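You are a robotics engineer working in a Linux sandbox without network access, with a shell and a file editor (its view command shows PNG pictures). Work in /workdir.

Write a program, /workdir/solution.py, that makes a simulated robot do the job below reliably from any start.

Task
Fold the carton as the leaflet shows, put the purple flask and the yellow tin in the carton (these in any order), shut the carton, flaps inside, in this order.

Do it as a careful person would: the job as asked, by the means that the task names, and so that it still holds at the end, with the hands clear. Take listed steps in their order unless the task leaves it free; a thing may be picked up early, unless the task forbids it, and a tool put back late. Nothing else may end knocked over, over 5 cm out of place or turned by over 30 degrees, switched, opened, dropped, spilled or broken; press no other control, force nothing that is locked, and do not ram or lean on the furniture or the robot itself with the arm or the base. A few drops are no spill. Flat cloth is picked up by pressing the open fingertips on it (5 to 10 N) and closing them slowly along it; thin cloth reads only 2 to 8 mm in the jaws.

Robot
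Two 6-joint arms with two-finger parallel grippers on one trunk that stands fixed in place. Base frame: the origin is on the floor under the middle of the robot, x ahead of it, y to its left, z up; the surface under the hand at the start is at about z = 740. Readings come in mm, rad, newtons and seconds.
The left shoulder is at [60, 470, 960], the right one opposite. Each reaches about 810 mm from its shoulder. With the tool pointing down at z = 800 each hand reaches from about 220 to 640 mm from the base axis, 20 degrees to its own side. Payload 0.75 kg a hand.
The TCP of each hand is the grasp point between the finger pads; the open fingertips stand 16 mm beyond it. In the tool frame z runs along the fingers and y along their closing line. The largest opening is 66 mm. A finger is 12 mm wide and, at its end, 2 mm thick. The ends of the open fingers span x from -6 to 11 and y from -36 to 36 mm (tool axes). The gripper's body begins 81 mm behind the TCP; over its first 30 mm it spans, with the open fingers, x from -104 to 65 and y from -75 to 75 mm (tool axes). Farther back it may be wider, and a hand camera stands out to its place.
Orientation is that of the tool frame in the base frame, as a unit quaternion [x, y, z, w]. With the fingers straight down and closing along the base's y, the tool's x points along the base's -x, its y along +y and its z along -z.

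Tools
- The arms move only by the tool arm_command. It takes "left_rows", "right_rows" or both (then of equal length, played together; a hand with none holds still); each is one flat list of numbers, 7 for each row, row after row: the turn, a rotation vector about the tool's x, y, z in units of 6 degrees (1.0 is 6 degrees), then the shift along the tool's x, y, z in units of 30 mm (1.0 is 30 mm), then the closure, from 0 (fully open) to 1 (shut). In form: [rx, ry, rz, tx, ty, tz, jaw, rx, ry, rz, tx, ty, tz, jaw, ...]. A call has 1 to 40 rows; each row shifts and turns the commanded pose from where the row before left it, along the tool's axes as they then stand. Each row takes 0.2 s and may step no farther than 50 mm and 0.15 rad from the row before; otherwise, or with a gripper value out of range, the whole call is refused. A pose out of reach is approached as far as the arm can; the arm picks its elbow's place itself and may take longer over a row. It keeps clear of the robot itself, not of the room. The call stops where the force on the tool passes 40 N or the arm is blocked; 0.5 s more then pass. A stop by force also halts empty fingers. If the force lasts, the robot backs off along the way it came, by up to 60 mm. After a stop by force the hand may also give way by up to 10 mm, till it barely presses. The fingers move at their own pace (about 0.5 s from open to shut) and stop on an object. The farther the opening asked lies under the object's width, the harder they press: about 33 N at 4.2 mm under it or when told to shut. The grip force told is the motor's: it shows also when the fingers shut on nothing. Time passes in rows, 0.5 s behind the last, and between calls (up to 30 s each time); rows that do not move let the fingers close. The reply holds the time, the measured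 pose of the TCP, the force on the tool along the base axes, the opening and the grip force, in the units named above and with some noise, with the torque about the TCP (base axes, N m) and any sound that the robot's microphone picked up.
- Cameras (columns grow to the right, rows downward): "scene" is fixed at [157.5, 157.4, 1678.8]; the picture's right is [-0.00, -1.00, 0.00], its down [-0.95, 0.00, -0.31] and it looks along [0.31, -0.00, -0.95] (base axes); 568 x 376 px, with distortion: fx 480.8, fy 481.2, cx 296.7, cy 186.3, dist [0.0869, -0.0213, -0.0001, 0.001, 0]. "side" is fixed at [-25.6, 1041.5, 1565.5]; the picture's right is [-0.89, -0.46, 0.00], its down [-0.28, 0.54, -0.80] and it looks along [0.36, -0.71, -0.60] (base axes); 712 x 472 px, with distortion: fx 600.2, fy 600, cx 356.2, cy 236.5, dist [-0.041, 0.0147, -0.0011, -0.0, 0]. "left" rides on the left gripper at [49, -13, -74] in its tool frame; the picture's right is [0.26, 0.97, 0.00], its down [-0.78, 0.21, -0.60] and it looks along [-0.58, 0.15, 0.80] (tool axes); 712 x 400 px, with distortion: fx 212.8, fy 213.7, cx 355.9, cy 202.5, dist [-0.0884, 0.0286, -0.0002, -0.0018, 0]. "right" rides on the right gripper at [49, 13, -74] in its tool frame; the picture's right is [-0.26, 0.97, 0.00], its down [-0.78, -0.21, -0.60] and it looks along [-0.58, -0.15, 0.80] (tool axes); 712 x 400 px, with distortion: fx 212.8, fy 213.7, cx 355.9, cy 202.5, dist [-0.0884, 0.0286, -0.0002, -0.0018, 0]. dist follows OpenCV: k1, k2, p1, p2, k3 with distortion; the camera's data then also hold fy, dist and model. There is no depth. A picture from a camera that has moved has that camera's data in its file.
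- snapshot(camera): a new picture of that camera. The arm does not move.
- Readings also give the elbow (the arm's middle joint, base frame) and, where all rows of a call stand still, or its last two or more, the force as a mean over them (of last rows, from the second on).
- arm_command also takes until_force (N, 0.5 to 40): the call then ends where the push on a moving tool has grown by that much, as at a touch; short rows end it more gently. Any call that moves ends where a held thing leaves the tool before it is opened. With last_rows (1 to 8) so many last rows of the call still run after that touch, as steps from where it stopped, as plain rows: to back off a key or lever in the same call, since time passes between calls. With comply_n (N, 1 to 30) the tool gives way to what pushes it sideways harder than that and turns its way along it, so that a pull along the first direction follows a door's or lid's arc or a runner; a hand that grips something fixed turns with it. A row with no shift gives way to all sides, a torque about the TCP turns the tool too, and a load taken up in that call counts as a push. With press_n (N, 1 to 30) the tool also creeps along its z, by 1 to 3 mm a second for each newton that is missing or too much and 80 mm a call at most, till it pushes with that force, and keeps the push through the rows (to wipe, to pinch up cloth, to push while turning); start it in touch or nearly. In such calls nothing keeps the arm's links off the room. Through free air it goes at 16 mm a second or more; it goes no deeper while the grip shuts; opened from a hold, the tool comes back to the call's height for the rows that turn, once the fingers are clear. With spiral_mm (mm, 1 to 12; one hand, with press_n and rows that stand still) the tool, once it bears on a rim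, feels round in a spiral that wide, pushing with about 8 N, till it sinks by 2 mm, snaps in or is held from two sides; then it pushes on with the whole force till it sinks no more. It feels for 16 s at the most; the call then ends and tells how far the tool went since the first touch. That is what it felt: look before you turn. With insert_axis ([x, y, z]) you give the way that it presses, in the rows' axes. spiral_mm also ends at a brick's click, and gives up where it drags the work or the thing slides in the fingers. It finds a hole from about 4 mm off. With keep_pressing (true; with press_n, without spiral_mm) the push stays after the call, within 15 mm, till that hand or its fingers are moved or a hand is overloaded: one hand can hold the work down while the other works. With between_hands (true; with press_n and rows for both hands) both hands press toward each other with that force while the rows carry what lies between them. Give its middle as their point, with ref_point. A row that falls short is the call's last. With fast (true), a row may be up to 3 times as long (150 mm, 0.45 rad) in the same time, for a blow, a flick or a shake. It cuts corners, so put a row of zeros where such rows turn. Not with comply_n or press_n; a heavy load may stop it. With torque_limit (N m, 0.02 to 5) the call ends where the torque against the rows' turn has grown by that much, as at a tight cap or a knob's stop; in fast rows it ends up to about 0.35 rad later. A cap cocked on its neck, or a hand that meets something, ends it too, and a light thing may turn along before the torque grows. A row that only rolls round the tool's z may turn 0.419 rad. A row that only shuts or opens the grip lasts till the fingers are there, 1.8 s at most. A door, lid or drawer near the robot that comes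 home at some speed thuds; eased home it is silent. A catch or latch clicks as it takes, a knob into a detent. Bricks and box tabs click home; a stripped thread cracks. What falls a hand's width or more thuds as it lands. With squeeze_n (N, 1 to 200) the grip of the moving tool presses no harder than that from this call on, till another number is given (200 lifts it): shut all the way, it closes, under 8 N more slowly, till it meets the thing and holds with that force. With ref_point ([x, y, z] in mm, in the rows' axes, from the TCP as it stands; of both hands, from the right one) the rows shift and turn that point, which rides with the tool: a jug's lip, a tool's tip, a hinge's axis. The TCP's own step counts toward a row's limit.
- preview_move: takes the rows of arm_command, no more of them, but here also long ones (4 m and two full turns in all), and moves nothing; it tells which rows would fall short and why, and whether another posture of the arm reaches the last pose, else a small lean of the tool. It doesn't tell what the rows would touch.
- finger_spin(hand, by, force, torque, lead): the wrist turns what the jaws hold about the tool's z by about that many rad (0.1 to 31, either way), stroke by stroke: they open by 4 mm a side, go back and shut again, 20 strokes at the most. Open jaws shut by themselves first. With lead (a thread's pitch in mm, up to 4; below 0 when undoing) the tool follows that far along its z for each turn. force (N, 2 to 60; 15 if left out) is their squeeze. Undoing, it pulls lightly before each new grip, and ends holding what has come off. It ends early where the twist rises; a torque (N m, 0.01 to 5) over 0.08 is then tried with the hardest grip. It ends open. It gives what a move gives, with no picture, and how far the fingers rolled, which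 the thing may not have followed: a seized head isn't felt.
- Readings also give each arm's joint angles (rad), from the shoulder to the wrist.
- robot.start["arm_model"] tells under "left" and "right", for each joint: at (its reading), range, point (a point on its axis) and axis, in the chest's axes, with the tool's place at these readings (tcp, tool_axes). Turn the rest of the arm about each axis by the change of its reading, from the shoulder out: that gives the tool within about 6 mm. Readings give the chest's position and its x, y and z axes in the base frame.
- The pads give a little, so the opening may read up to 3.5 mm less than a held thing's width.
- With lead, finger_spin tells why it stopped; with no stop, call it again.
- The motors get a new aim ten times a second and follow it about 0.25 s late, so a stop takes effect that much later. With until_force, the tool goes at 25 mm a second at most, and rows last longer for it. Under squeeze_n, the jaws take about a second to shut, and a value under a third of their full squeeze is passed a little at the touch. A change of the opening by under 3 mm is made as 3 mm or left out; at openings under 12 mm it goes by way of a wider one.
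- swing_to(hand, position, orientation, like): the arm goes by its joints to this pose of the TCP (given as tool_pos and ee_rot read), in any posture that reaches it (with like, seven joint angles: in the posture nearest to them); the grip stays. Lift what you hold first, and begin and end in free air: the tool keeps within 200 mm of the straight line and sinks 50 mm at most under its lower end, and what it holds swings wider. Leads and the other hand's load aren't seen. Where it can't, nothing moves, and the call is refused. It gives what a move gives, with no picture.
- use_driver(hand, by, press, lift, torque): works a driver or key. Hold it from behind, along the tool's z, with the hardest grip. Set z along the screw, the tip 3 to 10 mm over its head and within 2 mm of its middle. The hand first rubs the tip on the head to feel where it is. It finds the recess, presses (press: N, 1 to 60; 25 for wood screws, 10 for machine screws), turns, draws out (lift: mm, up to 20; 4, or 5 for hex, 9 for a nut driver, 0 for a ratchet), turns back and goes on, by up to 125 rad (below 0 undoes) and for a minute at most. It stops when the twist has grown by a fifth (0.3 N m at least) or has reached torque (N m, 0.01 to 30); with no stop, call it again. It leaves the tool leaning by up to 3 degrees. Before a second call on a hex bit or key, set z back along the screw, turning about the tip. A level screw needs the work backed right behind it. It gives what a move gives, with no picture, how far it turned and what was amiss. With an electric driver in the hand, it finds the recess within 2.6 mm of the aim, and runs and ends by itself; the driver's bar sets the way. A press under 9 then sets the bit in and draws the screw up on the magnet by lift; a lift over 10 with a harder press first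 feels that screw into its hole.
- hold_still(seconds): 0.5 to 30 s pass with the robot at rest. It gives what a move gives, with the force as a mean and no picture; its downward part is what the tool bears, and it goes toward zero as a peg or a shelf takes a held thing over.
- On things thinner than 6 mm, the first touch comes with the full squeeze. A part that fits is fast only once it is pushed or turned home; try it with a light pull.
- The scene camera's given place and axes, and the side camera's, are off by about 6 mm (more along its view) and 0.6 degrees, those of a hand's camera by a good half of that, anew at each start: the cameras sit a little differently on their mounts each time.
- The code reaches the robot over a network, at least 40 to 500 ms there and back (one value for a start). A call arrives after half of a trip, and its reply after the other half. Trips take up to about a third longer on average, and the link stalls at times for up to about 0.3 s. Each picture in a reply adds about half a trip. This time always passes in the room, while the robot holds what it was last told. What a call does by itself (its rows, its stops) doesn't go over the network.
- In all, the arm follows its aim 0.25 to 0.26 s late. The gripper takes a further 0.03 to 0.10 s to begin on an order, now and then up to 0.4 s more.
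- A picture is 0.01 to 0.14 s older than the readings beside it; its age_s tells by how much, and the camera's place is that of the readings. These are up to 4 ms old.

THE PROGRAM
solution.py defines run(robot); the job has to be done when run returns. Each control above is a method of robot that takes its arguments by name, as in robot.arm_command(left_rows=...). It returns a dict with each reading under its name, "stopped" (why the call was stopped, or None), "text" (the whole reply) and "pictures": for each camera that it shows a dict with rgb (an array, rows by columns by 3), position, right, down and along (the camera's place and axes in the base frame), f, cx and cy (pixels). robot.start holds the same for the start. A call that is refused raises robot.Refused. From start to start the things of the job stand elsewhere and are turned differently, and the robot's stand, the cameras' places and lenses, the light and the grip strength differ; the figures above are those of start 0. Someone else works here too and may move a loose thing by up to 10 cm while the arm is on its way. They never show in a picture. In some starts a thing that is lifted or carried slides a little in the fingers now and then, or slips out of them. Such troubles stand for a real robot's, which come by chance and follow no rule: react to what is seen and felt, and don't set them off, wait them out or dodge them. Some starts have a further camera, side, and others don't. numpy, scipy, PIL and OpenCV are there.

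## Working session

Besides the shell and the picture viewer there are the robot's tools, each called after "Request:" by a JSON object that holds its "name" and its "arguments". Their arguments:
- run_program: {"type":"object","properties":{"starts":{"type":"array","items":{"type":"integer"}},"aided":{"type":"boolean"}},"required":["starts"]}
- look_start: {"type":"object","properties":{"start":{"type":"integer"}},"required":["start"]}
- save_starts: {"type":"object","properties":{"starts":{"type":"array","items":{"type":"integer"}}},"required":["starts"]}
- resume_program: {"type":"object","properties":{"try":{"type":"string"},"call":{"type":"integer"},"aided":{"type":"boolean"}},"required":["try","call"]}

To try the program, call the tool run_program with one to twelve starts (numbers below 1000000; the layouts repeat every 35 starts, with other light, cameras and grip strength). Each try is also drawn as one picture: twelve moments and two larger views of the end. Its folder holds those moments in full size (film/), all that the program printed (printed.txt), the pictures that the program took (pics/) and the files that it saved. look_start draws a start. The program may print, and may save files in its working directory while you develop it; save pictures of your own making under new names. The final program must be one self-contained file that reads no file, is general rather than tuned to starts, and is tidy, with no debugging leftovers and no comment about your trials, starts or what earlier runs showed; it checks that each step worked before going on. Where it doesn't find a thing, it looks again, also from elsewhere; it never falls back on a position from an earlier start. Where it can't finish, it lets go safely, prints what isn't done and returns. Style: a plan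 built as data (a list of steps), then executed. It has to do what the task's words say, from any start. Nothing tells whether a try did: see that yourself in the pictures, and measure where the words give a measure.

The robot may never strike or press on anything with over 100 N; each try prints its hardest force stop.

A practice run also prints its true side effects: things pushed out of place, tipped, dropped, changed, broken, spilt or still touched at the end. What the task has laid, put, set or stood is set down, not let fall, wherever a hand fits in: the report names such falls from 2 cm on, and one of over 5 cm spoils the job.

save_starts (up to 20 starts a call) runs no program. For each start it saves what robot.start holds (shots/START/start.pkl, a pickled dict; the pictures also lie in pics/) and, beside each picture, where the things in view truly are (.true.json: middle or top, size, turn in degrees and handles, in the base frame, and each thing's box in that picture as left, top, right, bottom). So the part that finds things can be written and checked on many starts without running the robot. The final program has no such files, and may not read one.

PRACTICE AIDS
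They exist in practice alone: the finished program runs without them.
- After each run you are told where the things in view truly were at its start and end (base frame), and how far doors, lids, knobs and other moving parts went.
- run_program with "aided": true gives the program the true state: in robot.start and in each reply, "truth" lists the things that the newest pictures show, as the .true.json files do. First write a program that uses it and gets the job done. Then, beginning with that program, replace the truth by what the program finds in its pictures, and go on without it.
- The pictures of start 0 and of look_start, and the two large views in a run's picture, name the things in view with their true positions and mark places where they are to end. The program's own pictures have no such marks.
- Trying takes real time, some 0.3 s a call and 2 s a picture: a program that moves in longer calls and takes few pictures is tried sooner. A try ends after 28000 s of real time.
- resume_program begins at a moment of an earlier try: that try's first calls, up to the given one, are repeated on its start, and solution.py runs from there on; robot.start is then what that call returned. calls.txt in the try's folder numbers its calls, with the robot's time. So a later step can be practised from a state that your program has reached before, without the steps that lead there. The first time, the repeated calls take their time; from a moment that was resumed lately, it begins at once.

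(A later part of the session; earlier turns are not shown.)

```bash
cd /workdir; sed -n 290,540p src/7_job.py; cat src/8_plan.py
```

```text
        expect(arm.lag()[2] < 8, 'the finger has caught on the front wall')
        for height, tilt, gap, push, down in ((28, 44, 37, 5, 2), (28, 26, 31, 3, 7), (27, 10, 29, 3, 9), (22, 0, 29, 3, 9),
                                              (16, -3, 29, 4, 7), (14, -3, 22, 4, 7), (12, -3, 17, 4, 5), (6, -3, 17, 3, 3)):
            arm.to(f(0, -75.4 + min(tilt, 0) * .5, height), *hand(tilt, gap), force=f.R @ [0, push, -down], rows=4)
            self.rig.play(squeeze_n=200)
        self.seat_tabs()

    def seat_tabs(self):
        """Squeezes the inner wall's foot outward with a fingertip till the tabs drop, and lets the wall go."""
        arm, f = self.right, self.frame
        for tilt in (-9, -13, -6):
            for gap in (17, 14, 11, 8, 11, 14):
                arm.clench = gap
                arm.to(f(0, -65.7, 6), *self.astride(tilt, max(gap, 12), 1), force=f.R @ [0, -2, -3], rows=2)
                arm.wait(4)
                self.rig.play()
            if self.rig.clicks >= 2:
                break
        arm.clench = OPENING
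        for gap in (20, 30):
            arm.to(f(0, -79.5, 7), *self.astride(-6, gap), force=[0, 0, 0], rows=3)
        arm.to(f(0, -85, 14))
        arm.to(f(0, -90, 70))
        self.angles.update(front=89, top=82, inner=96)
        self.park(arm, self.left)

    def press_front(self):
        """Presses on the front wall's top with both fingertips of the right hand."""
        arm, y = self.right, -69
        arm.swing(self.frame(0, y, 100), self.frame.R @ attitude(Y, 10, -Y), TIP, 60)
        arm.wait(2)
        self.eyes.look(arm)
        arm.to(self.frame(0, y, 48))
        arm.to(self.frame(0, y, 42), step=3)
        for force in (5, 10):
            arm.to(force=-force * Z)
            arm.wait(3)
        self.park(arm)
        self.rig.play()

    def lock_front(self):
        """Presses the tabs home into their slots; unless they have clicked, they are seated once more."""
        self.press_front()
        if self.rig.clicks < 2:
            self.hold(self.left, (0, 40), gap=18)
            self.right.swing(self.frame(0, -81, 100), *self.astride(-3, 34))
            self.right.wait(2)
            self.eyes.look(self.right)
            self.right.to(self.frame(0, -81, 6), step=10)
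            self.right.to(self.frame(0, -77, 6), *self.astride(-3, 20), rows=4)
            self.seat_tabs()
            self.press_front()
        expect(self.rig.clicks >= 2, 'the tabs have not clicked home')

    def fold_wing(self, where):
        s, arm = SIDES[where], self.left
        c = Crease(where + ' wing', np.array([77 * s, 195, 0]), s * X, 29.5)
        self.park(arm)
        self.hold(self.right, (0, 130), gap=44)
        self.lift_edge(arm, c, -Y, (4, 30, 30) * 2)
        self.overbend(arm, c, self.open_hand(c, -Y), 159)
        self.park(arm)

    def fold_flap(self):
        arm, c = self.left, Crease('flap', 250 * Y, Y, 30, 5)
        self.hold(self.right, (0, 130), gap=30)
        self.lift_edge(arm, c, -X)
        self.overbend(arm, c, self.shut_hand(arm, c, -X), 88)
        self.park(arm)

    def loosen_back(self):
        """Pulls the lid up by its flap, so that it stays off the table for a finger to get under it."""
        arm, flap = self.left, self.angles['flap']

        def pose(back, slope, reach=25):
            return self.frame(on_flap(back, slope, flap, reach)), self.frame.R @ attitude(-Y, 90 - flap - slope, -X)

        self.hold(self.right, (0, 0), gap=50)
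        slope = self.angles['back'] + self.angles['lid']
        arm.swing(*pose(slope, slope, 110), [2.5, 0, 0], 26)
        arm.to(*pose(slope, slope, 65))
        arm.wait(2)
        self.eyes.look(arm)
        arm.to(*pose(slope, slope), step=10)
        arm.to(gap=0)
        arm.wait(4)
        self.rig.play()
        for slope in np.arange(slope + 4, 61, 4):
            arm.to(*pose(.8 * slope, slope), force=self.frame.R @ BACK.axes(slope)[0] * np.interp(slope, [0, 20], [2, 5]), step=10)
        self.rig.pause(3)
        for slope in range(56, 27, -4):
            arm.to(*pose(.95 * slope, slope), force=[0, 0, 0], step=10)
        arm.wait(2)
        self.rig.play()
        arm.to(gap=36)
        arm.wait(3)
        self.rig.play()
        arm.to(*pose(.95 * slope, slope, 75))
        self.angles['back'] = 19
        self.park(arm)

    def stowed(self, item):
        """Tells whether a thing lies on the carton's floor, clear of where the lid's flap and wings go."""
        x, y, _ = self.frame.local(item.frame(item.shape()[0])).T
        return abs(x).max() < 71 and -61 < y.min() and y.max() < 68

    def stow(self, name):
        """Carries a thing over the far wall and sets it on the carton's floor."""
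        item = self.eyes.tin if name == 'yellow tin' else self.eyes.flask

        def paths(shift=0):
            x, y = BERTH[name] + shift * Y[:2]
            return {arm: (self.frame([(130, 65 * arm.side, 46), (x, y, 46), (x, y, THICK)]) + 13 * Z, 0) for arm in self.rig.arms}

        self.eyes.chart(self.find(self.eyes.carton, item))
        if not self.stowed(item):
            if not any(self.grasps(item, paths(), 24)):
                self.set_aside(item, self.work_zone([FOR_LID]))
                self.find(item)
            self.eyes.look(self.hover((0, 0)))
            self.park(*self.rig.arms)
            arm, tilt = self.pick_up(item, paths(), 24)
            cap_to_front = np.sign(arm.pose(arm.aim)[1][:, 2] @ item.frame.R[:, 1]) * arm.side * (item is self.eyes.flask)
            self.carry(arm, tilt, item, [arm.wish() + 36 * Z, *paths(8 * cap_to_front)[arm][0]])
        arm = self.hover((0, 0))
        seen = self.eyes.spot(self.eyes.look(arm), item, self.frame, 70)
        self.park(arm)
        expect(seen and self.stowed(item), f'the {name} does not lie on the floor of the carton')

    def raise_lid(self):
        """The right hand holds a side wall, leaning out of the flap's way, while the left one pushes the lid over."""
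        left, right = self.rig.arms
        s = SIDES['near' if self.frame(-168, -110, 0)[0] > TRUNK + 8 else 'far']

        def pinch(back, lean=7):
            R = self.frame.R @ rot(Y, s * lean) @ attitude(Y, 46, -Y)
            return self.frame(80.5 * s, -20, 22) - back * R[:, 2], R

        right.swing(*pinch(130), TIP, 24)
        right.to(*pinch(55))
        right.wait(2)
        self.eyes.look(right, 'back')
        right.to(*pinch(0), step=8)
        right.wait(2)
        self.rig.play()
        right.to(gap=0)
        right.wait(4)
        right.to(force=-6 * Z)
        left.swing(self.frame(0, 320, 140), self.frame.R @ attitude(-Y, 46, -X), TIP, 0)
        f = self.frame
        left.to(f(0, 305, 70))
        left.to(f(0, 285, 20))
        self.rig.play()
        for slope in range(14, 147, 6):
            lag = max(67 - slope, 0)
            left.to(f(on_lid(min(.85 * slope, 90), slope, 138 - 18 * cos(lag), -HALF - 2 - 18 * sin(lag))), step=14)
        self.rig.pause(4)
        right.to(*pinch(0, 0), force=[0, 0, 0], rows=5)
        right.wait(1)
        self.rig.play()
        right.to(gap=24)
        right.wait(3)
        self.rig.play()
        right.to(*pinch(70), step=12)
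        right.to(f(60 * s, -160, 70))
        self.rig.align()
        self.angles.update(back=90, lid=56)

    def tuck_flap(self):
        """One finger of the right hand holds the lid down, the other pushes the flap in; the left hand backs the carton."""
        left, right = self.rig.arms
        first, rest, gap = np.clip(90 + self.angles['lid'], 162, 165), np.clip(self.angles['flap'], 45, 70), 64

        def straddle(slope, ahead, depth, over=0):
            """The outer fingertip is that far ahead of the flap's crease and that far below the lid."""
            R = self.frame.R @ attitude(Y, math.degrees(math.asin(depth / gap)) + slope - 180, -X)
            P = self.frame(on_lid(90, slope, 138 + ahead, depth - HALF)) + over * Z
            return P, R, fingertip(R, -self.frame.R[:, 1], gap), gap

        def push(force, *pose):
            right.to(*straddle(*pose), force=self.frame.R @ [0, force, -1], step=4)
            left.to(force=self.frame.R @ [0, -force, 0])
            self.rig.align()

        left.swing(self.frame(on_lid(90, 146, 118, -HALF - 2)), self.frame.R @ attitude(-Y, 46, -X), TIP, 0)
        for slope, reach in ((151, 110), (155, 90), (158, 64)):
            left.to(self.frame(on_lid(90, slope, reach, -HALF - 2)), force=-2 * Z, step=6)
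        self.angles.update(back=90, lid=first - 93)
        right.swing(self.frame(0, -120, 120), self.frame.R @ attitude(Y, 30, -X), TIP, gap)
        right.wait(2)
        self.eyes.look(right, 'back')
        f = self.frame
        right.to(*straddle(first, 31, 22, 40))
        right.to(*straddle(first, 31, 22), force=-Z, step=6)
        right.wait(2)
        self.rig.align()
        left.to(force=[0, 0, 0])
        for y, z in ((50, 85), (95, 70), (88, 32)):
            left.to(f(0, y, z))
        left.to(f(0, 75.4, 32), step=3)
        left.wait(2)
        self.rig.play()
        for flap in range(44, 109, 8):
            push(max(flap - rest, 0) * .09, first, 30 * cos(flap) + HALF, min(33 * sin(flap + 8), 32 - (first - 162) * 1.5))
        right.wait(3)
        self.rig.play()
        expect(right.lag() @ f.R[:, 1] > -8, 'the flap does not bend in')
        for slope, depth in ((165, 28), (168, 22), (171, 15), (174, 9)):
            push(4, slope, 2 - depth / 3, depth)
        right.wait(2)
        self.rig.play()
        expect(right.lag()[2] < 7, 'the flap has caught on the front wall')
        push(0, 175, 48, 7)
        for slope, force in ((177, 4), (179, 6), (180, 8)):
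            right.to(*straddle(slope, 48, 4), force=-force * Z, step=3)
        self.rig.pause(3)
        left.to(f(0, 100, 40))
        self.angles.update(back=88, lid=92, flap=88)
        self.park(left, right)

    def shut(self):
        if self.angles['lid'] < 58:
            self.raise_lid()
        self.tuck_flap()
        self.rig.pause(4)

    def let_go(self):
        """Frees both hands, wherever they are, and takes them away."""
        self.rig.anchor()
        for arm in self.rig.arms:
            arm.clench = OPENING
            arm.to(gap=min(arm.opening + 10, OPENING), rows=4)
        self.rig.play(squeeze_n=200)
        self.rig.align()
        for arm in self.rig.arms:
            self.rise(arm, 120)
        self.park(*self.rig.arms)
        self.rig.play()

    def regain(self, step):
        """After trouble: frees the hands, finds the carton anew and tells whether the step is done all the same."""
        self.let_go()
        undone = step.states and self.eyes.tell_apart(step.states) is not step.states[-1]
        self.find(self.eyes.carton)
        return step.outcome and not undone and not self.shortfall(step.outcome)


# ---------------------------------------------------------------- the plan

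# The carton is slid to a step's station before its action, and the outcome is looked at after it.
# States are the sets of angles to which the carton may spring if the action is broken off; the last is the wanted one.
Step = namedtuple('Step', 'name action arguments station outcome states', defaults=((), None, None, ()))

# The least angles at which creases must rest, and from where they are seen: over a spot, the camera on a side.
Outcome = namedtuple('Outcome', 'least spot camera', defaults=(None,))

PLAN = [
    Step('find the blank, the tin and the flask', Job.survey),
    Step('calibrate the hands and cameras', Job.calibrate),
    Step('make room for folding', Job.make_room, (FOR_FAR_SIDE, FOR_EARS, FOR_FRONT, FOR_LID)),
    Step('fold up the far side', Job.fold_side, ('far',), FOR_FAR_SIDE, Outcome({'far side': 75}, (0, 0))),
    Step('fold up the near side', Job.fold_side, ('near',), FOR_EARS, Outcome({'near side': 75}, (0, 0))),
    Step('turn in the back ears', Job.fold_ears, ('back',), FOR_EARS,
         Outcome({'far back ear': 75, 'near back ear': 75}, (0, 71))),
    Step('turn in the front ears', Job.fold_ears, ('front',), FOR_EARS,
         Outcome({'far front ear': 75, 'near front ear': 75}, (0, -71))),
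    Step('bend the inner wall', Job.curl_front, (), FOR_FRONT, Outcome({'top': 45}, (0, -110), -X)),
    Step('raise the front wall and roll it over the ears', Job.close_front, (), None, Outcome({'front': 78}, (0, -60), -X)),
    Step('lock the tabs', Job.lock_front),
    Step('make room for the lid', Job.make_room, (FOR_LID,)),
    Step("fold the lid's far wing", Job.fold_wing, ('far',), FOR_LID, Outcome({'far wing': 86}, (0, 190))),
    Step("fold the lid's near wing", Job.fold_wing, ('near',), FOR_LID, Outcome({'near wing': 86}, (0, 190))),
    Step("fold the lid's flap", Job.fold_flap, (), FOR_LID, Outcome({'flap': 38}, (0, 230), -X)),
    Step('loosen the back crease', Job.loosen_back, (), FOR_LID, Outcome({'back': 12}, (0, 120), -X)),
    Step('put the yellow tin in the carton', Job.stow, ('yellow tin',)),
    Step('put the purple flask in the carton', Job.stow, ('purple flask',)),
    Step('shut the carton, flaps inside', Job.shut, (), None,
         Outcome({'lid': 85, 'flap': 55, 'far wing': 40, 'near wing': 40}, (0, -20)),
         ({'back': 19, 'lid': 0, 'flap': 52}, {'back': 52, 'lid': 44, 'flap': 70}, {'back': 88, 'lid': 86})),
]
TRIES = 5


def attempt(job, step):
    """Does a step and checks it; after trouble it tries again."""
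    for tried in range(TRIES):
        try:
            job.eyes.confirmed = tried > 0
            if not (tried and job.regain(step)):
                if step.station:
                    job.slide(step.station)
                step.action(job, *step.arguments)
                shortfall = step.outcome and job.shortfall(step.outcome)
                expect(not shortfall, shortfall)
            job.rig.play()
            return True
        except (Trouble, job.rig.robot.Refused, ValueError, cv2.error) as trouble:
            print(f'Trouble with "{step.name}": {trouble}')
    return False


def run(robot):
    job = Job(robot)
    for done, step in enumerate(PLAN):
        if not attempt(job, step):
            attempt(job, Step('let go', Job.let_go))
            print('Not done:', '; '.join(step.name for step in PLAN[done:]))
            return
    print('The carton is folded, filled and shut.')
```

```bash
cd /workdir; cat src/5_eyes.py; diff src_090/7_job.py src/7_job.py; cat dev/b.sh; cat dev/lg.sh; ls dev
```

```text
# ---------------------------------------------------------------- keeping track of things

SLACK = np.radians([.2, .2, .25, .35, .3, .7])
CORNER = np.array([7.3, OPENING / 2, 16])

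# One picture of the flat blank: the joints, and the camera's pose in the carton's frame with its covariance.
Sighting = namedtuple('Sighting', 'arm q view p R covariance')


def eye_jacobian(arm, q):
    _, R, J = arm.pose(q)
    return np.vstack([J[:3] + np.cross(J[3:].T, R @ arm.mount[0]).T, J[3:]])


def finger_corners(arm, views):
    """Where a corner of each open fingertip lies in this hand's pictures."""
    background, lens = np.max([view.rgb[..., 1] for view in views], 0), views[0].placed(*arm.given_mount)
    found = []
    for mirror in ([1, 1, 1], [1, -1, 1]):
        corner, *edges = lens.project((CORNER + [[0, 0, 0], [-5, 0, 0], [1, 1.5, -5]]) * mirror)
        uv = corner + np.dstack(np.meshgrid(*[np.arange(-32, 32, .25)] * 2))
        patch = sample(background, uv)
        _, labels, stats, _ = cv2.connectedComponentsWithStats((patch < np.percentile(patch, [2, 70]).mean()).astype(np.uint8))
        finger = uv[labels == 1 + stats[1:, cv2.CC_STAT_AREA].argmax()]
        found.append(finger[(finger @ sum(unit(corner - edge) for edge in edges)).argmax()])
    return np.array(found)


def calibrate(arms, sightings, guess):
    """Finds the joints' offsets, the cameras' mounts and the blank's place that best explain the sightings."""
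    doubt = np.r_[np.tile(np.r_[np.radians([1.2, .8, .8, 2.5, 1.2, 2.5]), [3.5] * 3, [.006] * 3], 2), 15, 15, 1.5]
    views = {arm: [s.view for s in sightings if s.arm is arm] for arm in arms}
    corners = {arm: finger_corners(arm, views[arm]) for arm in arms}
    bent, weights = [s.q + FLEX * s.arm.chain.weight(s.q) for s in sightings], []
    for s in sightings:
        J = eye_jacobian(s.arm, s.q) * SLACK * .6
        weights.append(np.linalg.inv(np.linalg.cholesky(.3 * s.covariance + J @ J.T + np.diag([.2] * 3 + [.001] * 3) ** 2)))

    def adopt(z):
        x = z * doubt
        for arm, own in zip(arms, x[:24].reshape(2, 12)):
            arm.calibrated = arm.offset = own[:6]
            arm.mount = arm.given_mount[0] + own[6:9], spun(own[9:]) @ arm.given_mount[1]
        return guess.moved(*x[24:])

    def misses(z):
        frame, parts = adopt(z), [z]
        for s, q, weight in zip(sightings, bent, weights):
            p, R = s.arm.chain.forward(q + s.arm.offset)[:2]
            turn = cv2.Rodrigues(R @ s.arm.mount[1].T @ s.R @ frame.R.T)[0].ravel()
            parts.append(weight @ np.r_[p + R @ s.arm.mount[0] - frame(s.p), turn])
        for arm in arms:
            seen = views[arm][0].placed(*arm.mount).project(CORNER * [[1, 1, 1], [1, -1, 1]])
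            parts.append((seen - corners[arm]).ravel() / .6)
        return np.concatenate(parts)

    best = least_squares(misses, np.zeros(len(doubt)), loss='soft_l1', f_scale=2)
    expect(np.median(abs(best.fun)) < 1.5, 'the pictures of the blank do not agree')
    return adopt(best.x)


class Eyes:
    """Knows where the carton and the things for it are, how far its creases are bent and where the table is free."""

    def __init__(self, rig):
        self.rig, self.confirmed = rig, False
        self.twists = {camera: np.zeros(6) for camera in ('scene', 'side') if camera in rig.robot.start['pictures']}
        self.carton, self.tin, self.flask = Thing('carton', blank()), Thing('yellow tin', TIN), Thing('purple flask', FLASK)
        self.room = Map((150, 750), (-500, 560), 4)
        self.free = np.zeros(self.room.size, bool)

    def fixed_view(self, camera):
        view = View(self.rig.picture(camera))
        return view.placed(*view.twisted(self.twists[camera]))

    def hand_view(self, arm):
        picture = self.rig.picture(arm.name)
        eye, axes = View.given(picture)
        R = axes.T @ arm.given_mount[1]
        arm.q, arm.offset = arm.chain.inverse(eye - R @ arm.given_mount[0], R, arm.q)[0], arm.calibrated
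        expect(np.linalg.norm(arm.lag()) < 20, f'the {arm.name} hand has not come to its place')
        p, R, _ = arm.pose(arm.q)
        fingers = [p + ((FINGER + arm.opening / 2 * Y) * [1, s, 1]) @ R.T for s in (1, -1)]
        return View(picture, (p + R @ arm.mount[0], arm.mount[1] @ R.T), fingers)

    def spot(self, view, thing, guess=Frame(450, 0), span=300):
        """Looks for a thing within span of the guess and tells whether it is there."""
        turns, fine = ([0], [0]) if thing is self.tin else (range(0, 360, 6), range(-5, 6))
        if thing is self.carton and thing.frame:
            turns = thing.frame.yaw - guess.yaw + np.arange(-72, 73, 6)
        frame, score = search(view, thing, search(view, thing, guess, span, turns)[0], 8, fine)
        if score > .5:
            thing.frame = frame
            if thing is self.carton:
                self.follow(view, np.zeros((6, 6)), steps=(1, 1, .5, .5))
        return score > .5

    def tell_apart(self, states):
        """Gives the carton that set of angles with which it best fits the picture from above, and returns it."""
        view = self.fixed_view('scene')

        def match(state):
            self.carton.angles.update(state)
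            return search(view, self.carton, self.carton.frame, 100, range(-12, 13, 3))[1]

        best = max(states, key=match)
        self.carton.angles.update(best)
        return best

    def sight(self, arm):
        """Takes the camera's pose from a picture of the flat blank, if that shows it well."""
        view, doubt = self.hand_view(arm), np.diag([15] * 3 + [.07] * 3)
        frame = search(view, self.carton, self.carton.frame, 40, range(-8, 9, 2))[0]
        found = fit(view, self.carton, frame, doubt, np.zeros(3), steps=(6, 6, 4, 3, 2, 1, 1, .5, .5))
        if found.agreed > 50 and found.denied < .1 * found.agreed:
            p, R = view.twisted(found.twist)
            return Sighting(arm, arm.q, view, frame.local(p), R @ frame.R, doubt @ found.covariance @ doubt)

    def follow(self, view, camera_doubt, unsure=(), steps=(4, 3, 2, 1, 1, .5)):
        """Brings the carton's place up to date from a view; gives the fit, or None if the view does not show it."""
        bent = [name for name, angle in self.carton.angles.items() if angle and name not in unsure]
        found = fit(view, self.carton, self.carton.frame, camera_doubt, np.array([4, 4, 1.5]), bent, unsure, steps)
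        if found.agreed > 15 and found.denied < .3 * found.agreed and found.frame.off(self.carton.frame)[0] < 12:
            self.carton.frame = found.frame
            return found

    def look(self, arm, *unsure):
        """Finds the carton with a hand's camera, and so also where that hand is; gives the view.

        A view that shows too little of it is passed over only where other cameras have confirmed its place.
        """
        view = self.hand_view(arm)
        found = self.follow(view, eye_jacobian(arm, arm.q) * SLACK, unsure)
        if not found:
            expect(self.confirmed, f'the {arm.name} camera does not show the carton')
            return view
        arm.offset = arm.calibrated + found.shift * SLACK
        return view.placed(*view.twisted(found.twist))

    def measure(self, view, name):
        """Finds how far a crease is bent."""
        self.carton.angles[name] = best_angle(view, self.carton, name, np.arange(0, 97 if name == 'lid' else 136, 1.5))
        return self.carton.angles[name]

    def chart(self, view):
        """Adds the bare table that this view shows to the free room, with what the job's own things cover."""
        bare = view.table.copy()
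        for thing in (self.carton, self.tin, self.flask):
            bare |= grown(thing.draw(view.project(thing.frame(thing.shape()[:2])), view.size), 5) > 0
        seen = sample(bare, view.project(self.room.points())) > .5
        self.free |= grown(1 - grown(seen, 1), 1) == 0
459c459
<         """The right hand bends the flap in and presses the lid down, the left one backing the carton."""
---
>         """One finger of the right hand holds the lid down, the other pushes the flap in; the left hand backs the carton."""
461c461
<         first, rest = np.clip(90 + self.angles['lid'], 162, 167), np.clip(self.angles['flap'] - 5, 50, 70)
---
>         first, rest, gap = np.clip(90 + self.angles['lid'], 162, 165), np.clip(self.angles['flap'], 45, 70), 64
463,465c463,472
<         def hand(tilt, way):
<             R = self.frame.R @ attitude(Y, tilt, -X)
<             return R, fingertip(R, way * self.frame.R[:, 1], 24), 24
---
>         def straddle(slope, ahead, depth, over=0):
>             """The outer fingertip is that far ahead of the flap's crease and that far below the lid."""
>             R = self.frame.R @ attitude(Y, math.degrees(math.asin(depth / gap)) + slope - 180, -X)
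>             P = self.frame(on_lid(90, slope, 138 + ahead, depth - HALF)) + over * Z
>             return P, R, fingertip(R, -self.frame.R[:, 1], gap), gap
> 
>         def push(force, *pose):
>             right.to(*straddle(*pose), force=self.frame.R @ [0, force, -1], step=4)
>             left.to(force=self.frame.R @ [0, -force, 0])
>             self.rig.align()
468,471c475,478
<         for slope in (152, 158, 162):
<             left.to(self.frame(on_lid(90, slope, 110, -HALF - 2)), force=-2 * Z, step=5)
<         self.angles.update(back=90, lid=first - 90)
<         right.swing(self.frame(0, -140, 95), *hand(42, -1))
---
>         for slope, reach in ((151, 110), (155, 90), (158, 64)):
>             left.to(self.frame(on_lid(90, slope, reach, -HALF - 2)), force=-2 * Z, step=6)
>         self.angles.update(back=90, lid=first - 93)
>         right.swing(self.frame(0, -120, 120), self.frame.R @ attitude(Y, 30, -X), TIP, gap)
474,476c481,483
<         f, P = self.frame, on_flap(90, first, rest, 20, -HALF)
<         right.to(f(P + [0, -10, 20]), *hand(42, -1))
<         right.to(f(P), step=4)
---
>         f = self.frame
>         right.to(*straddle(first, 31, 22, 40))
>         right.to(*straddle(first, 31, 22), force=-Z, step=6)
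480c487
<         for y, z in ((0, 110), (95, 75), (88, 32)):
---
>         for y, z in ((50, 85), (95, 70), (88, 32)):
485,489c492,493
<         for flap in np.linspace(rest, 106, 8)[1:]:
<             push = (flap - rest) * .12
<             right.to(f(on_flap(90, first, flap, 20, -HALF)), force=f.R @ [0, push, 0], step=4)
<             left.to(force=f.R @ [0, -push, 0])
<             self.rig.align()
---
>         for flap in range(44, 109, 8):
>             push(max(flap - rest, 0) * .09, first, 30 * cos(flap) + HALF, min(33 * sin(flap + 8), 32 - (first - 162) * 1.5))
492,493c496,499
<         right.to(f(on_flap(90, 170, 104, 20, -HALF)), force=f.R @ [0, 5, -1], step=3)
<         left.to(force=f.R @ [0, -5, 0])
---
>         expect(right.lag() @ f.R[:, 1] > -8, 'the flap does not bend in')
>         for slope, depth in ((165, 28), (168, 22), (171, 15), (174, 9)):
>             push(4, slope, 2 - depth / 3, depth)
>         right.wait(2)
495,499c501,504
<         expect(right.lag()[2] < 9, 'the flap has caught on the front wall')
<         for slope, tilt in ((172, 30), (174, 20), (176, 10), (178, 5), (180, 0)):
<             right.to(f(on_lid(90, slope, 124, -HALF)), *hand(tilt, 1), force=[0, 0, -2 - (slope - 172) * .7], step=3)
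<             left.to(force=[0, 0, 0])
<             self.rig.align()
---
>         expect(right.lag()[2] < 7, 'the flap has caught on the front wall')
>         push(0, 175, 48, 7)
>         for slope, force in ((177, 4), (179, 6), (180, 8)):
>             right.to(*straddle(slope, 48, 4), force=-force * Z, step=3)
#!/bin/bash
# dev build: b.sh [LAST] [TRUE_ANGLES] [RESUME] [extra.py]
cd /workdir; { cat src/[1-9]_*.py; echo "LAST, TRUE_ANGLES, RESUME = ${1:-99}, ${2:-False}, ${3:-None}"; cat dev/kit.py $4; } > solution.py; python3 -m py_compile solution.py
#!/bin/bash
# lg.sh RUNDIR STEP [sed range]
awk "/STEP $2 /{p=1;next} /STEP /{p=0} p" /workdir/runs/$1*/log.txt | grep -v "spot\|wing [0-9]" | sed 's/pflask=[^ ]* //; s/ytin=[^ ]* //; s/ tw(.*//; s/o0.0\/0 //; s/ [fn]*[fb]ear=[0-9]*//g; s/ (the readings.*//; s/ [0-9]*s  */ /' | cut -c1-160 | sed -n "${3:-p}"
S
b.sh
cam.py
edgelook.py
fing.py
fit0.py
fit1.py
hist.py
items.py
jumps.py
kin.py
kit.py
lay.py
lg.sh
lib.py
looks.py
mock.py
model.py
off.py
old
pert.py
prises.py
sheet.py
sub.py
tucklook.py
v.py
```

```bash
cd /workdir; cat dev/kit.py; dev/lg.sh 091_start53 17; sed -n 455,510p src_090/7_job.py
```

```text
# ================================================================ development only
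import pickle, glob, time, traceback, os
if RESUME and '_' not in RESUME[0]: RESUME = (RESUME[0] + '_' + os.getcwd().split('_')[-1], *RESUME[1:])
NAMES = {'right side': 'far side', 'left side': 'near side', 'right front ear': 'far front ear', 'left front ear': 'near front ear', 'right back ear': 'far back ear', 'left back ear': 'near back ear', 'front wall': 'front', 'wall top': 'top', 'inner wall': 'inner', 'back wall': 'back', 'lid': 'lid', 'right lid wing': 'far wing', 'left lid wing': 'near wing', 'lid flap': 'flap'}
def ab(n): return ''.join(w[0] for w in n.split()[:-1]) + n.split()[-1]
def fmt(v, d=1): return '(' + ' '.join('%.*f' % (d, x) for x in v) + ')'
def ff(f): return '(%.1f %.1f %.1f)' % (f.x, f.y, f.yaw)
LOG = open('log.txt', 'w', buffering=1)
def log(*a): print(SPY.n, '%.0fs' % SPY.clock, *a, file=LOG)
class Spy:
    def __init__(s, robot):
        s.robot, s.n, s.truth, s.Refused, s.start, s.peak, s.clock, s.shown, s.views = robot, 0, {}, robot.Refused, robot.start, 0, 0, {}, []
        s.note(robot.start)
    def note(s, r):
        for t in r.get('truth') or []: s.truth[NAMES.get(t['name'][7:], t['name'])] = dict(t, n=s.n)
    def __getattr__(s, name):
        def call(**kw):
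            try: r = getattr(s.robot, name)(**kw)
            except s.Refused as e: s.n += 1; log('   ! refused', name, str(e)[:200]); raise
            s.n += 1; s.note(r)
            if name == 'snapshot': s.picture = r['pictures'][kw['camera']]; s.camera = kw['camera']
            else:
                s.clock = r['clock']; s.peak = max(s.peak, *[np.linalg.norm(r[h + '_wrist_force']) for h in HANDS])
                for l in r.get('text', '').split('\n'):
                    if l and not l.startswith(('left_', 'right_', 'chest', 'clock', 'stops so far')) and 'joints allow' not in l: log('   !', name, l[:200])
            return r
        return call
    def frame(s, name='carton'):
        t = s.truth.get(name); return t and Frame(*t['centre'][:2], t['yaw'])
    def changes(s):
        out = []
        for k, t in s.truth.items():
            v = (t['now'],) if k in NAMES.values() else (*t['centre'], t['yaw'], t['tilt']) if k in ('carton', 'yellow tin', 'purple flask') else None
            if v and np.abs(np.array(v) - s.shown.get(k, 0)).max() > 1.5: s.shown[k] = np.array(v); out.append(ab(k) + '=' + ','.join('%.0f' % x for x in v))
        return ' '.join(out)
def felt(a):
    _, R, J, _ = a.chain.forward(a.q); J = (J[:3] + np.cross(J[3:].T, R @ a.tip).T) / 1000; d = np.array([.3, .7, .5, .15, .2, .1])
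    return np.linalg.lstsq(J.T / d[:, None], (STIFF * (a.aim - a.q) + a.load) / d, rcond=None)[0]
def wrap(cls, name):
    def deco(fn):
        old = getattr(cls, name); setattr(cls, name, lambda *a, **k: fn(old, *a, **k))
    return deco
@wrap(Rig, 'play')
def _(old, rig, **k):
    moving = [a for a in rig.arms if a.rows]
    try: old(rig, **k)
    finally:
        f = JOB.frame or Frame(0, 0); s = ''
        for a in moving:
            p, R, _ = a.pose(a.q); P = p + R @ (a.tip * [1, a.opening / max(a.gap, 1), 1])
            if P[2] < TABLE + 200: s += f"{a.name[0]}{fmt(f.local(P), 0)} e{fmt((P - a.wish()) @ f.R, 0)} F{fmt(felt(a) @ f.R, 0)} o{a.opening:.1f}/{min(a.gap, a.clench):.0f} "
        c = SPY.changes()
        if (s or c) and STEP != 1: log(' ', s, c, 'PEAK%.0f' % SPY.peak * int(SPY.peak > 30)); SPY.peak = 0
@wrap(Rig, 'pause')
def _(old, rig, t):
    old(rig, t); log('  held', SPY.changes())
def note_view(eyes, view, arm=None):
    SPY.views.append(dict(n=SPY.n, step=STEP, camera=SPY.camera, picture={k: v for k, v in SPY.picture.items() if k != 'rgb'}, pose=(view.p, view.R), q=arm and arm.q, offset=arm and arm.offset, mount=arm and arm.mount, opening=arm and arm.opening,
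        frames={t.name: t.frame and (t.frame.x, t.frame.y, t.frame.yaw) for t in (eyes.carton, eyes.tin, eyes.flask)}, angles=dict(eyes.carton.angles), truth=dict(SPY.truth), measured=[]))
    return view
@wrap(Eyes, 'hand_view')
def _(old, eyes, arm): return note_view(eyes, old(eyes, arm), arm)
@wrap(Eyes, 'fixed_view')
def _(old, eyes, *a): return note_view(eyes, old(eyes, *a))
def against(thing):
    t = SPY.frame(thing.name); f = thing.frame
    if t and thing.name == 'purple flask': t = Frame(*t(0, -12, 0)[:2], t.yaw)
    return ff(f) + (' err' + fmt((f.x - t.x, f.y - t.y, wrapped(f.yaw - t.yaw) * (thing.name != 'yellow tin'))) if t else '')
@wrap(Eyes, 'follow')
def _(old, eyes, view, doubt, unsure=(), **k):
    r = old(eyes, view, doubt, unsure, **k); SPY.views[-1].update(unsure=unsure, fit=r and dict(frame=(r.frame.x, r.frame.y, r.frame.yaw), twist=r.twist))
    log('  look', SPY.camera, against(eyes.carton), r and f'{r.agreed}/{r.denied} tw{fmt(r.twist[:3])}'); return r
@wrap(Eyes, 'spot')
def _(old, eyes, view, thing, *a):
    r = old(eyes, view, thing, *a); log('  spot', SPY.camera, thing.name, against(thing) if r else 'NOT SEEN'); return r
@wrap(Eyes, 'sight')
def _(old, eyes, arm):
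    r = old(eyes, arm)
    if not r: log('  no sighting')
    return r
@wrap(Eyes, 'measure')
def _(old, eyes, view, name, **k):
    r = old(eyes, view, name, **k); t = SPY.truth.get(name); SPY.views[-1]['measured'].append(name)
    log('  measure', name, r, t and ('true %.0f' % t['now'] + '?' * (t['n'] != SPY.n)))
    if TRUE_ANGLES and t: r = eyes.carton.angles[name] = t['now']
    return r
_calibrate = calibrate
def calibrate(arms, sightings, guess):
    f = _calibrate(arms, sightings, guess); log('  calibrated', ff(f), ff(SPY.frame()), *[fmt(np.degrees(a.offset)) + fmt(a.mount[0] - a.given_mount[0]) for a in arms]); return f
def checkpoint(job, k):
    e = job.eyes; SPY.views and pickle.dump(SPY.views, open('views.pkl', 'wb'))
    pickle.dump(dict(n=SPY.n, truth=SPY.truth, arms=[{k: v for k, v in a.__dict__.items() if k != 'chain'} for a in job.rig.arms], twists=e.twists, free=e.free, angles=e.carton.angles, clicks=job.rig.clicks,
        frames=[t.frame and (t.frame.x, t.frame.y, t.frame.yaw) for t in (e.carton, e.tin, e.flask)]), open(f'state{k}.pkl', 'wb'))
def restore(job, folder, k):
    st = pickle.load(open(f'{folder}/state{k}.pkl', 'rb')); e = job.eyes; SPY.n, SPY.truth = st['n'], st['truth']
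    for a, d in zip(job.rig.arms, st['arms']): a.__dict__.update(d)
    e.free, job.rig.clicks = st['free'], st['clicks']; e.twists.update(st.get('twists') or {'scene': st['twist']}); e.carton.angles.update(st['angles'])
    for t, f in zip((e.carton, e.tin, e.flask), st['frames']): t.frame = f and Frame(*f)
_print = print
def print(*a, **k):
    if 'file' not in k: log('  >>', *a)
    _print(*a, **k)
def run(robot):
    global SPY, JOB, STEP
    SPY = Spy(robot); first = 0
    if RESUME: SPY.start = pickle.load(open(f'/workdir/runs/{RESUME[0]}/start.pkl', 'rb'))
    pickle.dump(SPY.start, open('start.pkl', 'wb'))
    JOB = job = Job(SPY)
    if RESUME: restore(job, '/workdir/runs/' + RESUME[0], RESUME[1]); first = RESUME[-1]
    if type(robot).__name__ == 'Mock': robot.attach(globals())
    try:
        for STEP, step in list(enumerate(PLAN))[first:LAST + 1]:
            checkpoint(job, STEP); log('STEP', STEP, step.name)
            if not attempt(job, step): print('FAILED', STEP, step.name); break
        else: STEP += 1; checkpoint(job, STEP); print('ok to', STEP)
        if type(robot).__name__ != 'Mock': job.park(*job.rig.arms); job.eyes.fixed_view('scene')
        SPY.shown = {}; print('END', SPY.changes())
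    except Exception: log(traceback.format_exc()); raise
    finally: pickle.dump(SPY.views, open('views.pkl', 'wb'))
343 r(85 -60 60) e(0 -0 -0) F(-1 -1 1) o23.9/24  carton=359,-16,741,1,0 nside=90 nwing=95 flap=51 front=89 back=20 top=82 inner=96 fwing=100 fside=88 
344 look right (361.4 -22.7 -0.4) err(2.4 -6.7 -1.4) 72/1
345 r(80 -21 22) e(-1 -1 -0) F(-0 -0 -0) o23.9/24   
346 l(-0 283 22) e(-0 -2 2) F(1 2 1) r(81 -20 21) e(0 -0 -1) F(-2 -2 -5) o1.9/0  carton=357,-16,747,1,4 
348 l(-0 -26 113) e(-0 -3 4) F(0 1 -1)  lid=55 back=91 
349 held 
350 r(80 -21 22) e(-1 -1 0) F(1 1 -1) o1.9/0  carton=357,-17,741,1,0 lid=54 
351 r(79 -21 22) e(-1 -1 0) F(0 0 0) o23.9/24   
352 l(1 14 71) e(1 -2 5) F(1 -1 -4) r(-2 -122 120) e(-2 -2 -0) F(1 2 -1) o63.8/64  carton=357,-15,741,1,0 lid=63 
353 look right (359.8 -25.7 -0.0) err(2.8 -10.7 -1.0) 108/0
354 l(0 74 34) e(0 -1 2) F(-0 1 -0) r(-1 -94 70) e(-1 -1 -2) F(-1 -1 3) o63.8/64  carton=357,-18,741,1,0 lid=73 
355 l(0 71 35) e(0 -5 3) F(-1 0 2) r(0 -55 56) e(0 3 3) F(-1 2 -1) o64.2/64  carton=357,-22,741,1,0 flap=117 lid=70 back=88 
356 l(-0 71 35) e(-0 -5 3) F(-0 -0 0) r(1 -55 60) e(1 8 14) F(1 3 -12) o65.0/64  flap=123 lid=73 
356 >> Trouble with "shut the carton, flaps inside": the flap has caught on the front wall
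356 >> FAILED 17 shut the carton, flaps inside
357 carton=357,-29,741,1,0 
358 >> END carton=357,-29,741,1,0 nside=90 nwing=95 flap=123 lid=73 front=89 back=86 top=83 inner=96 fwing=100 fside=89
        self.rig.align()
        self.angles.update(back=90, lid=56)

    def tuck_flap(self):
        """The right hand bends the flap in and presses the lid down, the left one backing the carton."""
        left, right = self.rig.arms
        first, rest = np.clip(90 + self.angles['lid'], 162, 167), np.clip(self.angles['flap'] - 5, 50, 70)

        def hand(tilt, way):
            R = self.frame.R @ attitude(Y, tilt, -X)
            return R, fingertip(R, way * self.frame.R[:, 1], 24), 24

        left.swing(self.frame(on_lid(90, 146, 118, -HALF - 2)), self.frame.R @ attitude(-Y, 46, -X), TIP, 0)
        for slope in (152, 158, 162):
            left.to(self.frame(on_lid(90, slope, 110, -HALF - 2)), force=-2 * Z, step=5)
        self.angles.update(back=90, lid=first - 90)
        right.swing(self.frame(0, -140, 95), *hand(42, -1))
        right.wait(2)
        self.eyes.look(right, 'back')
        f, P = self.frame, on_flap(90, first, rest, 20, -HALF)
        right.to(f(P + [0, -10, 20]), *hand(42, -1))
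        right.to(f(P), step=4)
        right.wait(2)
        self.rig.align()
        left.to(force=[0, 0, 0])
        for y, z in ((0, 110), (95, 75), (88, 32)):
            left.to(f(0, y, z))
        left.to(f(0, 75.4, 32), step=3)
        left.wait(2)
        self.rig.play()
        for flap in np.linspace(rest, 106, 8)[1:]:
            push = (flap - rest) * .12
            right.to(f(on_flap(90, first, flap, 20, -HALF)), force=f.R @ [0, push, 0], step=4)
            left.to(force=f.R @ [0, -push, 0])
            self.rig.align()
        right.wait(3)
        self.rig.play()
        right.to(f(on_flap(90, 170, 104, 20, -HALF)), force=f.R @ [0, 5, -1], step=3)
        left.to(force=f.R @ [0, -5, 0])
        self.rig.play()
        expect(right.lag()[2] < 9, 'the flap has caught on the front wall')
        for slope, tilt in ((172, 30), (174, 20), (176, 10), (178, 5), (180, 0)):
            right.to(f(on_lid(90, slope, 124, -HALF)), *hand(tilt, 1), force=[0, 0, -2 - (slope - 172) * .7], step=3)
            left.to(force=[0, 0, 0])
            self.rig.align()
        self.rig.pause(3)
        left.to(f(0, 100, 40))
        self.angles.update(back=88, lid=92, flap=88)
        self.park(left, right)

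    def shut(self):
        if self.angles['lid'] < 58:
            self.raise_lid()
        self.tuck_flap()
        self.rig.pause(4)
```

```bash
cd /workdir; for s in 53 51; do echo == $s; dev/lg.sh 090_start$s 17 '9,45p'; done; echo == ok; dev/lg.sh 090_start50 17 '9,20p'
```

```text
== 53
352 l(-0 -31 77) e(-0 -1 1) F(1 -1 -3) r(-1 -140 95) e(-1 -0 0) F(1 2 -1) o23.9/24  lid=70 
353 look right (358.3 -28.3 0.1) err(1.3 -11.3 -1.9) 111/0
354 l(1 74 32) e(1 -1 -0) F(-2 3 3) r(-0 -75 72) e(-0 0 -0) F(0 -0 -1) o23.9/24  carton=357,-20,741,2,0 flap=65 lid=69 
355 l(7 80 31) e(7 4 -1) F(-2 -10 0) r(10 -68 66) e(10 -9 4) F(3 23 -12) o22.0/24  carton=365,-18,746,3,3 flap=62 lid=81 back=85 PEAK36
356 l(8 80 31) e(8 5 -1) F(-2 -10 -2) r(9 -73 43) e(9 -12 -0) F(3 22 -11) o22.0/24  carton=366,-15,741,3,0 flap=51 lid=87 
357 l(5 78 31) e(5 3 -1) F(-1 -3 -1) r(0 -51 45) e(0 -1 4) F(1 1 -10) o23.6/24  carton=362,-17,741,2,0 nwing=93 flap=3 lid=92 front=89 top=83 fwing=99 
358 held back=86 top=90 inner=90
359 carton=357,-10,741,3,0 
360 held 
361 r(-2 -20 136) e(-2 0 1) F(0 -1 0) o65.7/66  flap=21 lid=54 
362 look right (361.8 -19.1 1.3) err(4.8 -9.1 -1.7) 96/18
362 measure lid 0.0 true 54
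362 measure flap 70.5 true 21
362 >> Trouble with "shut the carton, flaps inside": the lid rests at 0 degrees, the near wing rests at 0 degrees
365 r(-5 -29 137) e(1 1 -1) F(-1 -2 1) o65.7/66   
368 look scene (356.7 -21.6 0.8) err(-0.3 -11.6 -2.2) 651/6
369 r(86 -59 59) e(1 0 -1) F(-2 -2 1) o23.6/24  back=51 
370 look right (359.1 -17.2 1.7) err(2.1 -7.2 -1.3) 80/2
371 r(81 -18 21) e(1 2 -1) F(-4 -5 4) o23.6/24   
372 l(-1 286 19) e(-1 1 -1) F(0 -2 -1) r(81 -18 21) e(1 2 -1) F(-5 -7 -1) o1.9/0  carton=356,-9,748,2,5 
374 l(-5 -28 126) e(-5 -5 16) F(6 -7 -11)  carton=361,-29,742,10,0 lid=64 back=73 fwing=96 PEAK31
375 held lid=62 back=79 fwing=94
376 r(83 -20 21) e(2 -0 -1) F(-2 -1 1) o1.9/0  carton=359,-13,741,3,0 lid=66 
377 r(82 -19 22) e(1 1 -0) F(-3 -4 3) o23.9/24   
378 l(-1 -29 75) e(-1 0 -2) F(0 1 -1) r(1 -140 94) e(0 -0 -1) F(-2 -2 2) o23.9/24  lid=78 back=84 
379 look right (359.1 -23.6 2.1) err(1.1 -11.6 -0.9) 115/0
380 l(0 77 31) e(0 2 -1) F(-0 -1 0) r(2 -71 69) e(2 1 0) F(-2 -3 2) o23.9/24  carton=359,-15,741,3,0 flap=28 lid=81 
381 l(-2 71 32) e(-2 -4 0) F(-1 2 5) r(-3 -54 65) e(-3 6 3) F(-1 -2 1) o23.9/24  carton=359,-20,741,4,0 lid=83 back=86 
382 l(-2 71 33) e(-2 -4 1) F(-1 1 4) r(-3 -55 47) e(-3 7 4) F(-0 -1 -2) o23.6/24  flap=16 lid=90 
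383 l(-0 77 30) e(-0 1 -2) F(-1 1 1) r(-1 -46 44) e(-1 4 4) F(1 -1 -10) o23.6/24  carton=359,-30,741,4,0 flap=1 lid=88 back=91 
384 held 
386 held 
387 r(1 -20 135) e(1 0 0) F(-1 -2 1) o65.7/66  flap=19 lid=54 back=51 
388 look right (359.1 -23.6 2.1) err(0.1 7.4 -2.9) None
388 measure lid 0.0 true 54
388 measure flap 79.5 true 19
388 >> Trouble with "shut the carton, flaps inside": the lid rests at 0 degrees, the near wing rests at 0 degrees
== 51
333 l(-0 -29 75) e(-0 1 -2) F(-1 3 1) r(-1 -138 95) e(-1 2 0) F(-1 -3 2) o23.8/24  lid=71 flap=45 
334 look right (361.2 -40.4 2.1) err(-1.8 -4.4 -0.9) 89/0
335 l(1 77 31) e(1 2 -1) F(-1 -1 -0) r(1 -72 74) e(1 3 2) F(-1 -3 1) o24.1/24  carton=363,-37,741,3,0 flap=58 
336 l(2 77 32) e(2 2 -1) F(-1 -8 1) r(7 -61 68) e(7 -2 6) F(-0 12 -5) o24.8/24  carton=364,-40,741,2,0 back=85 lid=82 flap=79 
337 l(4 79 31) e(4 4 -1) F(-1 -9 -2) r(10 -59 67) e(10 2 24) F(6 19 -24) o23.8/24  carton=366,-38,741,2,0 front=89 top=89 inner=90 PEAK36
337 >> Trouble with "shut the carton, flaps inside": the flap has caught on the front wall
340 l(8 82 30) e(4 3 -1) F(-2 -1 0) o9.0/10 r(13 -64 65) e(3 -4 -2) F(0 5 -1) o32.0/34  carton=369,-38,742,2,1 flap=57 PEAK31
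341 
343 look scene (361.3 -43.9 0.2) err(-6.7 -5.9 -2.8) 439/2
344 r(84 -60 61) e(-1 -0 1) F(-0 -0 1) o24.1/24  back=52 lid=48 flap=52 
345 look right (366.7 -41.5 2.7) err(-1.3 -3.5 -0.3) 113/0
346 r(80 -20 23) e(-1 -0 1) F(0 0 0) o24.1/24   
347 l(0 286 20) e(0 1 -0) F(-1 0 1) r(81 -20 22) e(1 -0 0) F(-1 -1 -5) o1.8/0  carton=368,-38,747,2,4 
349 l(0 -25 112) e(0 -1 3) F(-0 1 -1)  lid=68 
350 held 
351 r(80 -20 23) e(-0 -0 1) F(2 2 -2) o1.8/0  carton=368,-39,741,3,0 
352 r(80 -20 23) e(-0 -0 1) F(2 2 -2) o23.8/24   
353 l(-0 -29 75) e(-0 1 -1) F(0 -1 -1) r(0 -140 93) e(0 0 -2) F(-1 -2 2) o23.8/24  back=86 lid=77 flap=50 
354 look right (366.2 -43.9 2.9) err(-1.8 -5.9 -0.1) 93/0
355 l(2 77 31) e(2 2 -1) F(0 -3 -0) r(2 -72 69) e(2 0 0) F(-1 -1 1) o24.1/24  carton=369,-44,741,3,0 flap=69 
356 l(5 78 32) e(5 2 0) F(-1 -7 -0) r(6 -63 64) e(6 -4 2) F(-0 10 -4) o24.8/24  carton=373,-43,741,3,0 lid=83 flap=74 
357 l(7 79 32) e(7 4 -0) F(-2 -9 -1) r(9 -62 63) e(9 -0 20) F(8 20 -24) o23.8/24  carton=375,-41,741,4,0 PEAK37
357 >> Trouble with "shut the carton, flaps inside": the flap has caught on the front wall
360 l(10 81 32) e(3 2 -0) F(-0 -3 -1) o9.4/10 r(12 -67 62) e(3 -5 -1) F(0 5 -2) o33.8/34  carton=380,-42,742,3,0 flap=59 PEAK31
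363 look scene (375.1 -46.5 2.9) err(-3.9 -4.5 -1.1) 354/0
364 r(85 -59 61) e(0 0 1) F(-0 -0 0) o24.1/24  back=52 lid=50 flap=52 
365 look right (376.7 -45.6 3.6) err(-2.3 -3.6 -0.4) 97/0
366 r(81 -20 23) e(1 -0 1) F(-1 -1 1) o24.1/24   
367 l(-0 285 20) e(-0 0 -0) F(-0 0 1) r(82 -20 22) e(1 0 0) F(-1 -1 -5) o1.8/0  carton=378,-42,748,3,4 
369 l(-0 -24 113) e(-0 -1 3) F(1 -2 -1)  fwing=99 lid=68 
370 held 
371 r(80 -20 23) e(-0 -0 1) F(2 2 -2) o1.8/0  carton=378,-43,742,4,0 
372 r(80 -20 22) e(-0 -0 0) F(-0 -0 0) o23.8/24   
373 l(-1 -30 75) e(-1 -0 -2) F(-0 1 1) r(1 -139 95) e(1 1 -0) F(-1 -2 1) o23.8/24  back=86 lid=77 flap=48 
374 look right (376.1 -48.3 3.6) err(-1.9 -5.3 -0.4) 87/0
375 l(1 77 30) e(1 2 -2) F(-2 1 2) r(2 -71 70) e(2 1 1) F(-1 -1 -1) o24.1/24  carton=379,-48,741,4,0 back=84 flap=67 
376 l(2 76 31) e(2 1 -1) F(-2 -2 4) r(7 -64 65) e(7 -5 3) F(-0 11 -4) o24.8/24  lid=82 flap=81 
== ok
340 l(2 -28 74) e(2 2 -2) F(1 -3 -2) r(-1 -137 96) e(-1 3 1) F(-2 -5 3) o24.0/24  carton=364,-29,741,2,0 lid=70 flap=47 
341 look right (361.3 -29.6 1.3) err(-2.7 -0.6 -0.7) 100/0
342 l(3 77 31) e(3 2 -1) F(-0 -2 -0) r(-1 -73 74) e(-1 2 2) F(-1 -2 1) o24.0/24  flap=56 
343 l(2 75 33) e(2 -0 1) F(1 -9 -3) r(-3 -54 66) e(-3 6 4) F(-1 0 1) o24.2/24  flap=122 
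344 l(2 75 33) e(2 -1 1) F(0 -6 -3) r(-2 -57 46) e(-2 5 3) F(0 2 -2) o24.7/24  carton=364,-31,741,1,0 lid=78 flap=120 
345 ! arm_command stopped in row 4 (right hand): the held thing left the tool; the commanded pose is now the measured one
348 l(1 79 29) e(1 3 -3) F(1 -4 0) r(-2 -50 41) e(-2 -0 -0) F(2 2 -9) o25.0/24  carton=364,-33,741,2,0 back=87 lid=93 flap=86 
349 held 
351 held 
352 r(-0 -18 136) e(-0 2 1) F(-0 -1 -0) o66.0/66   
353 look right (362.7 -32.3 2.1) err(-2.3 -0.3 0.1) 159/0
353 measure lid 91.5 true 93
```

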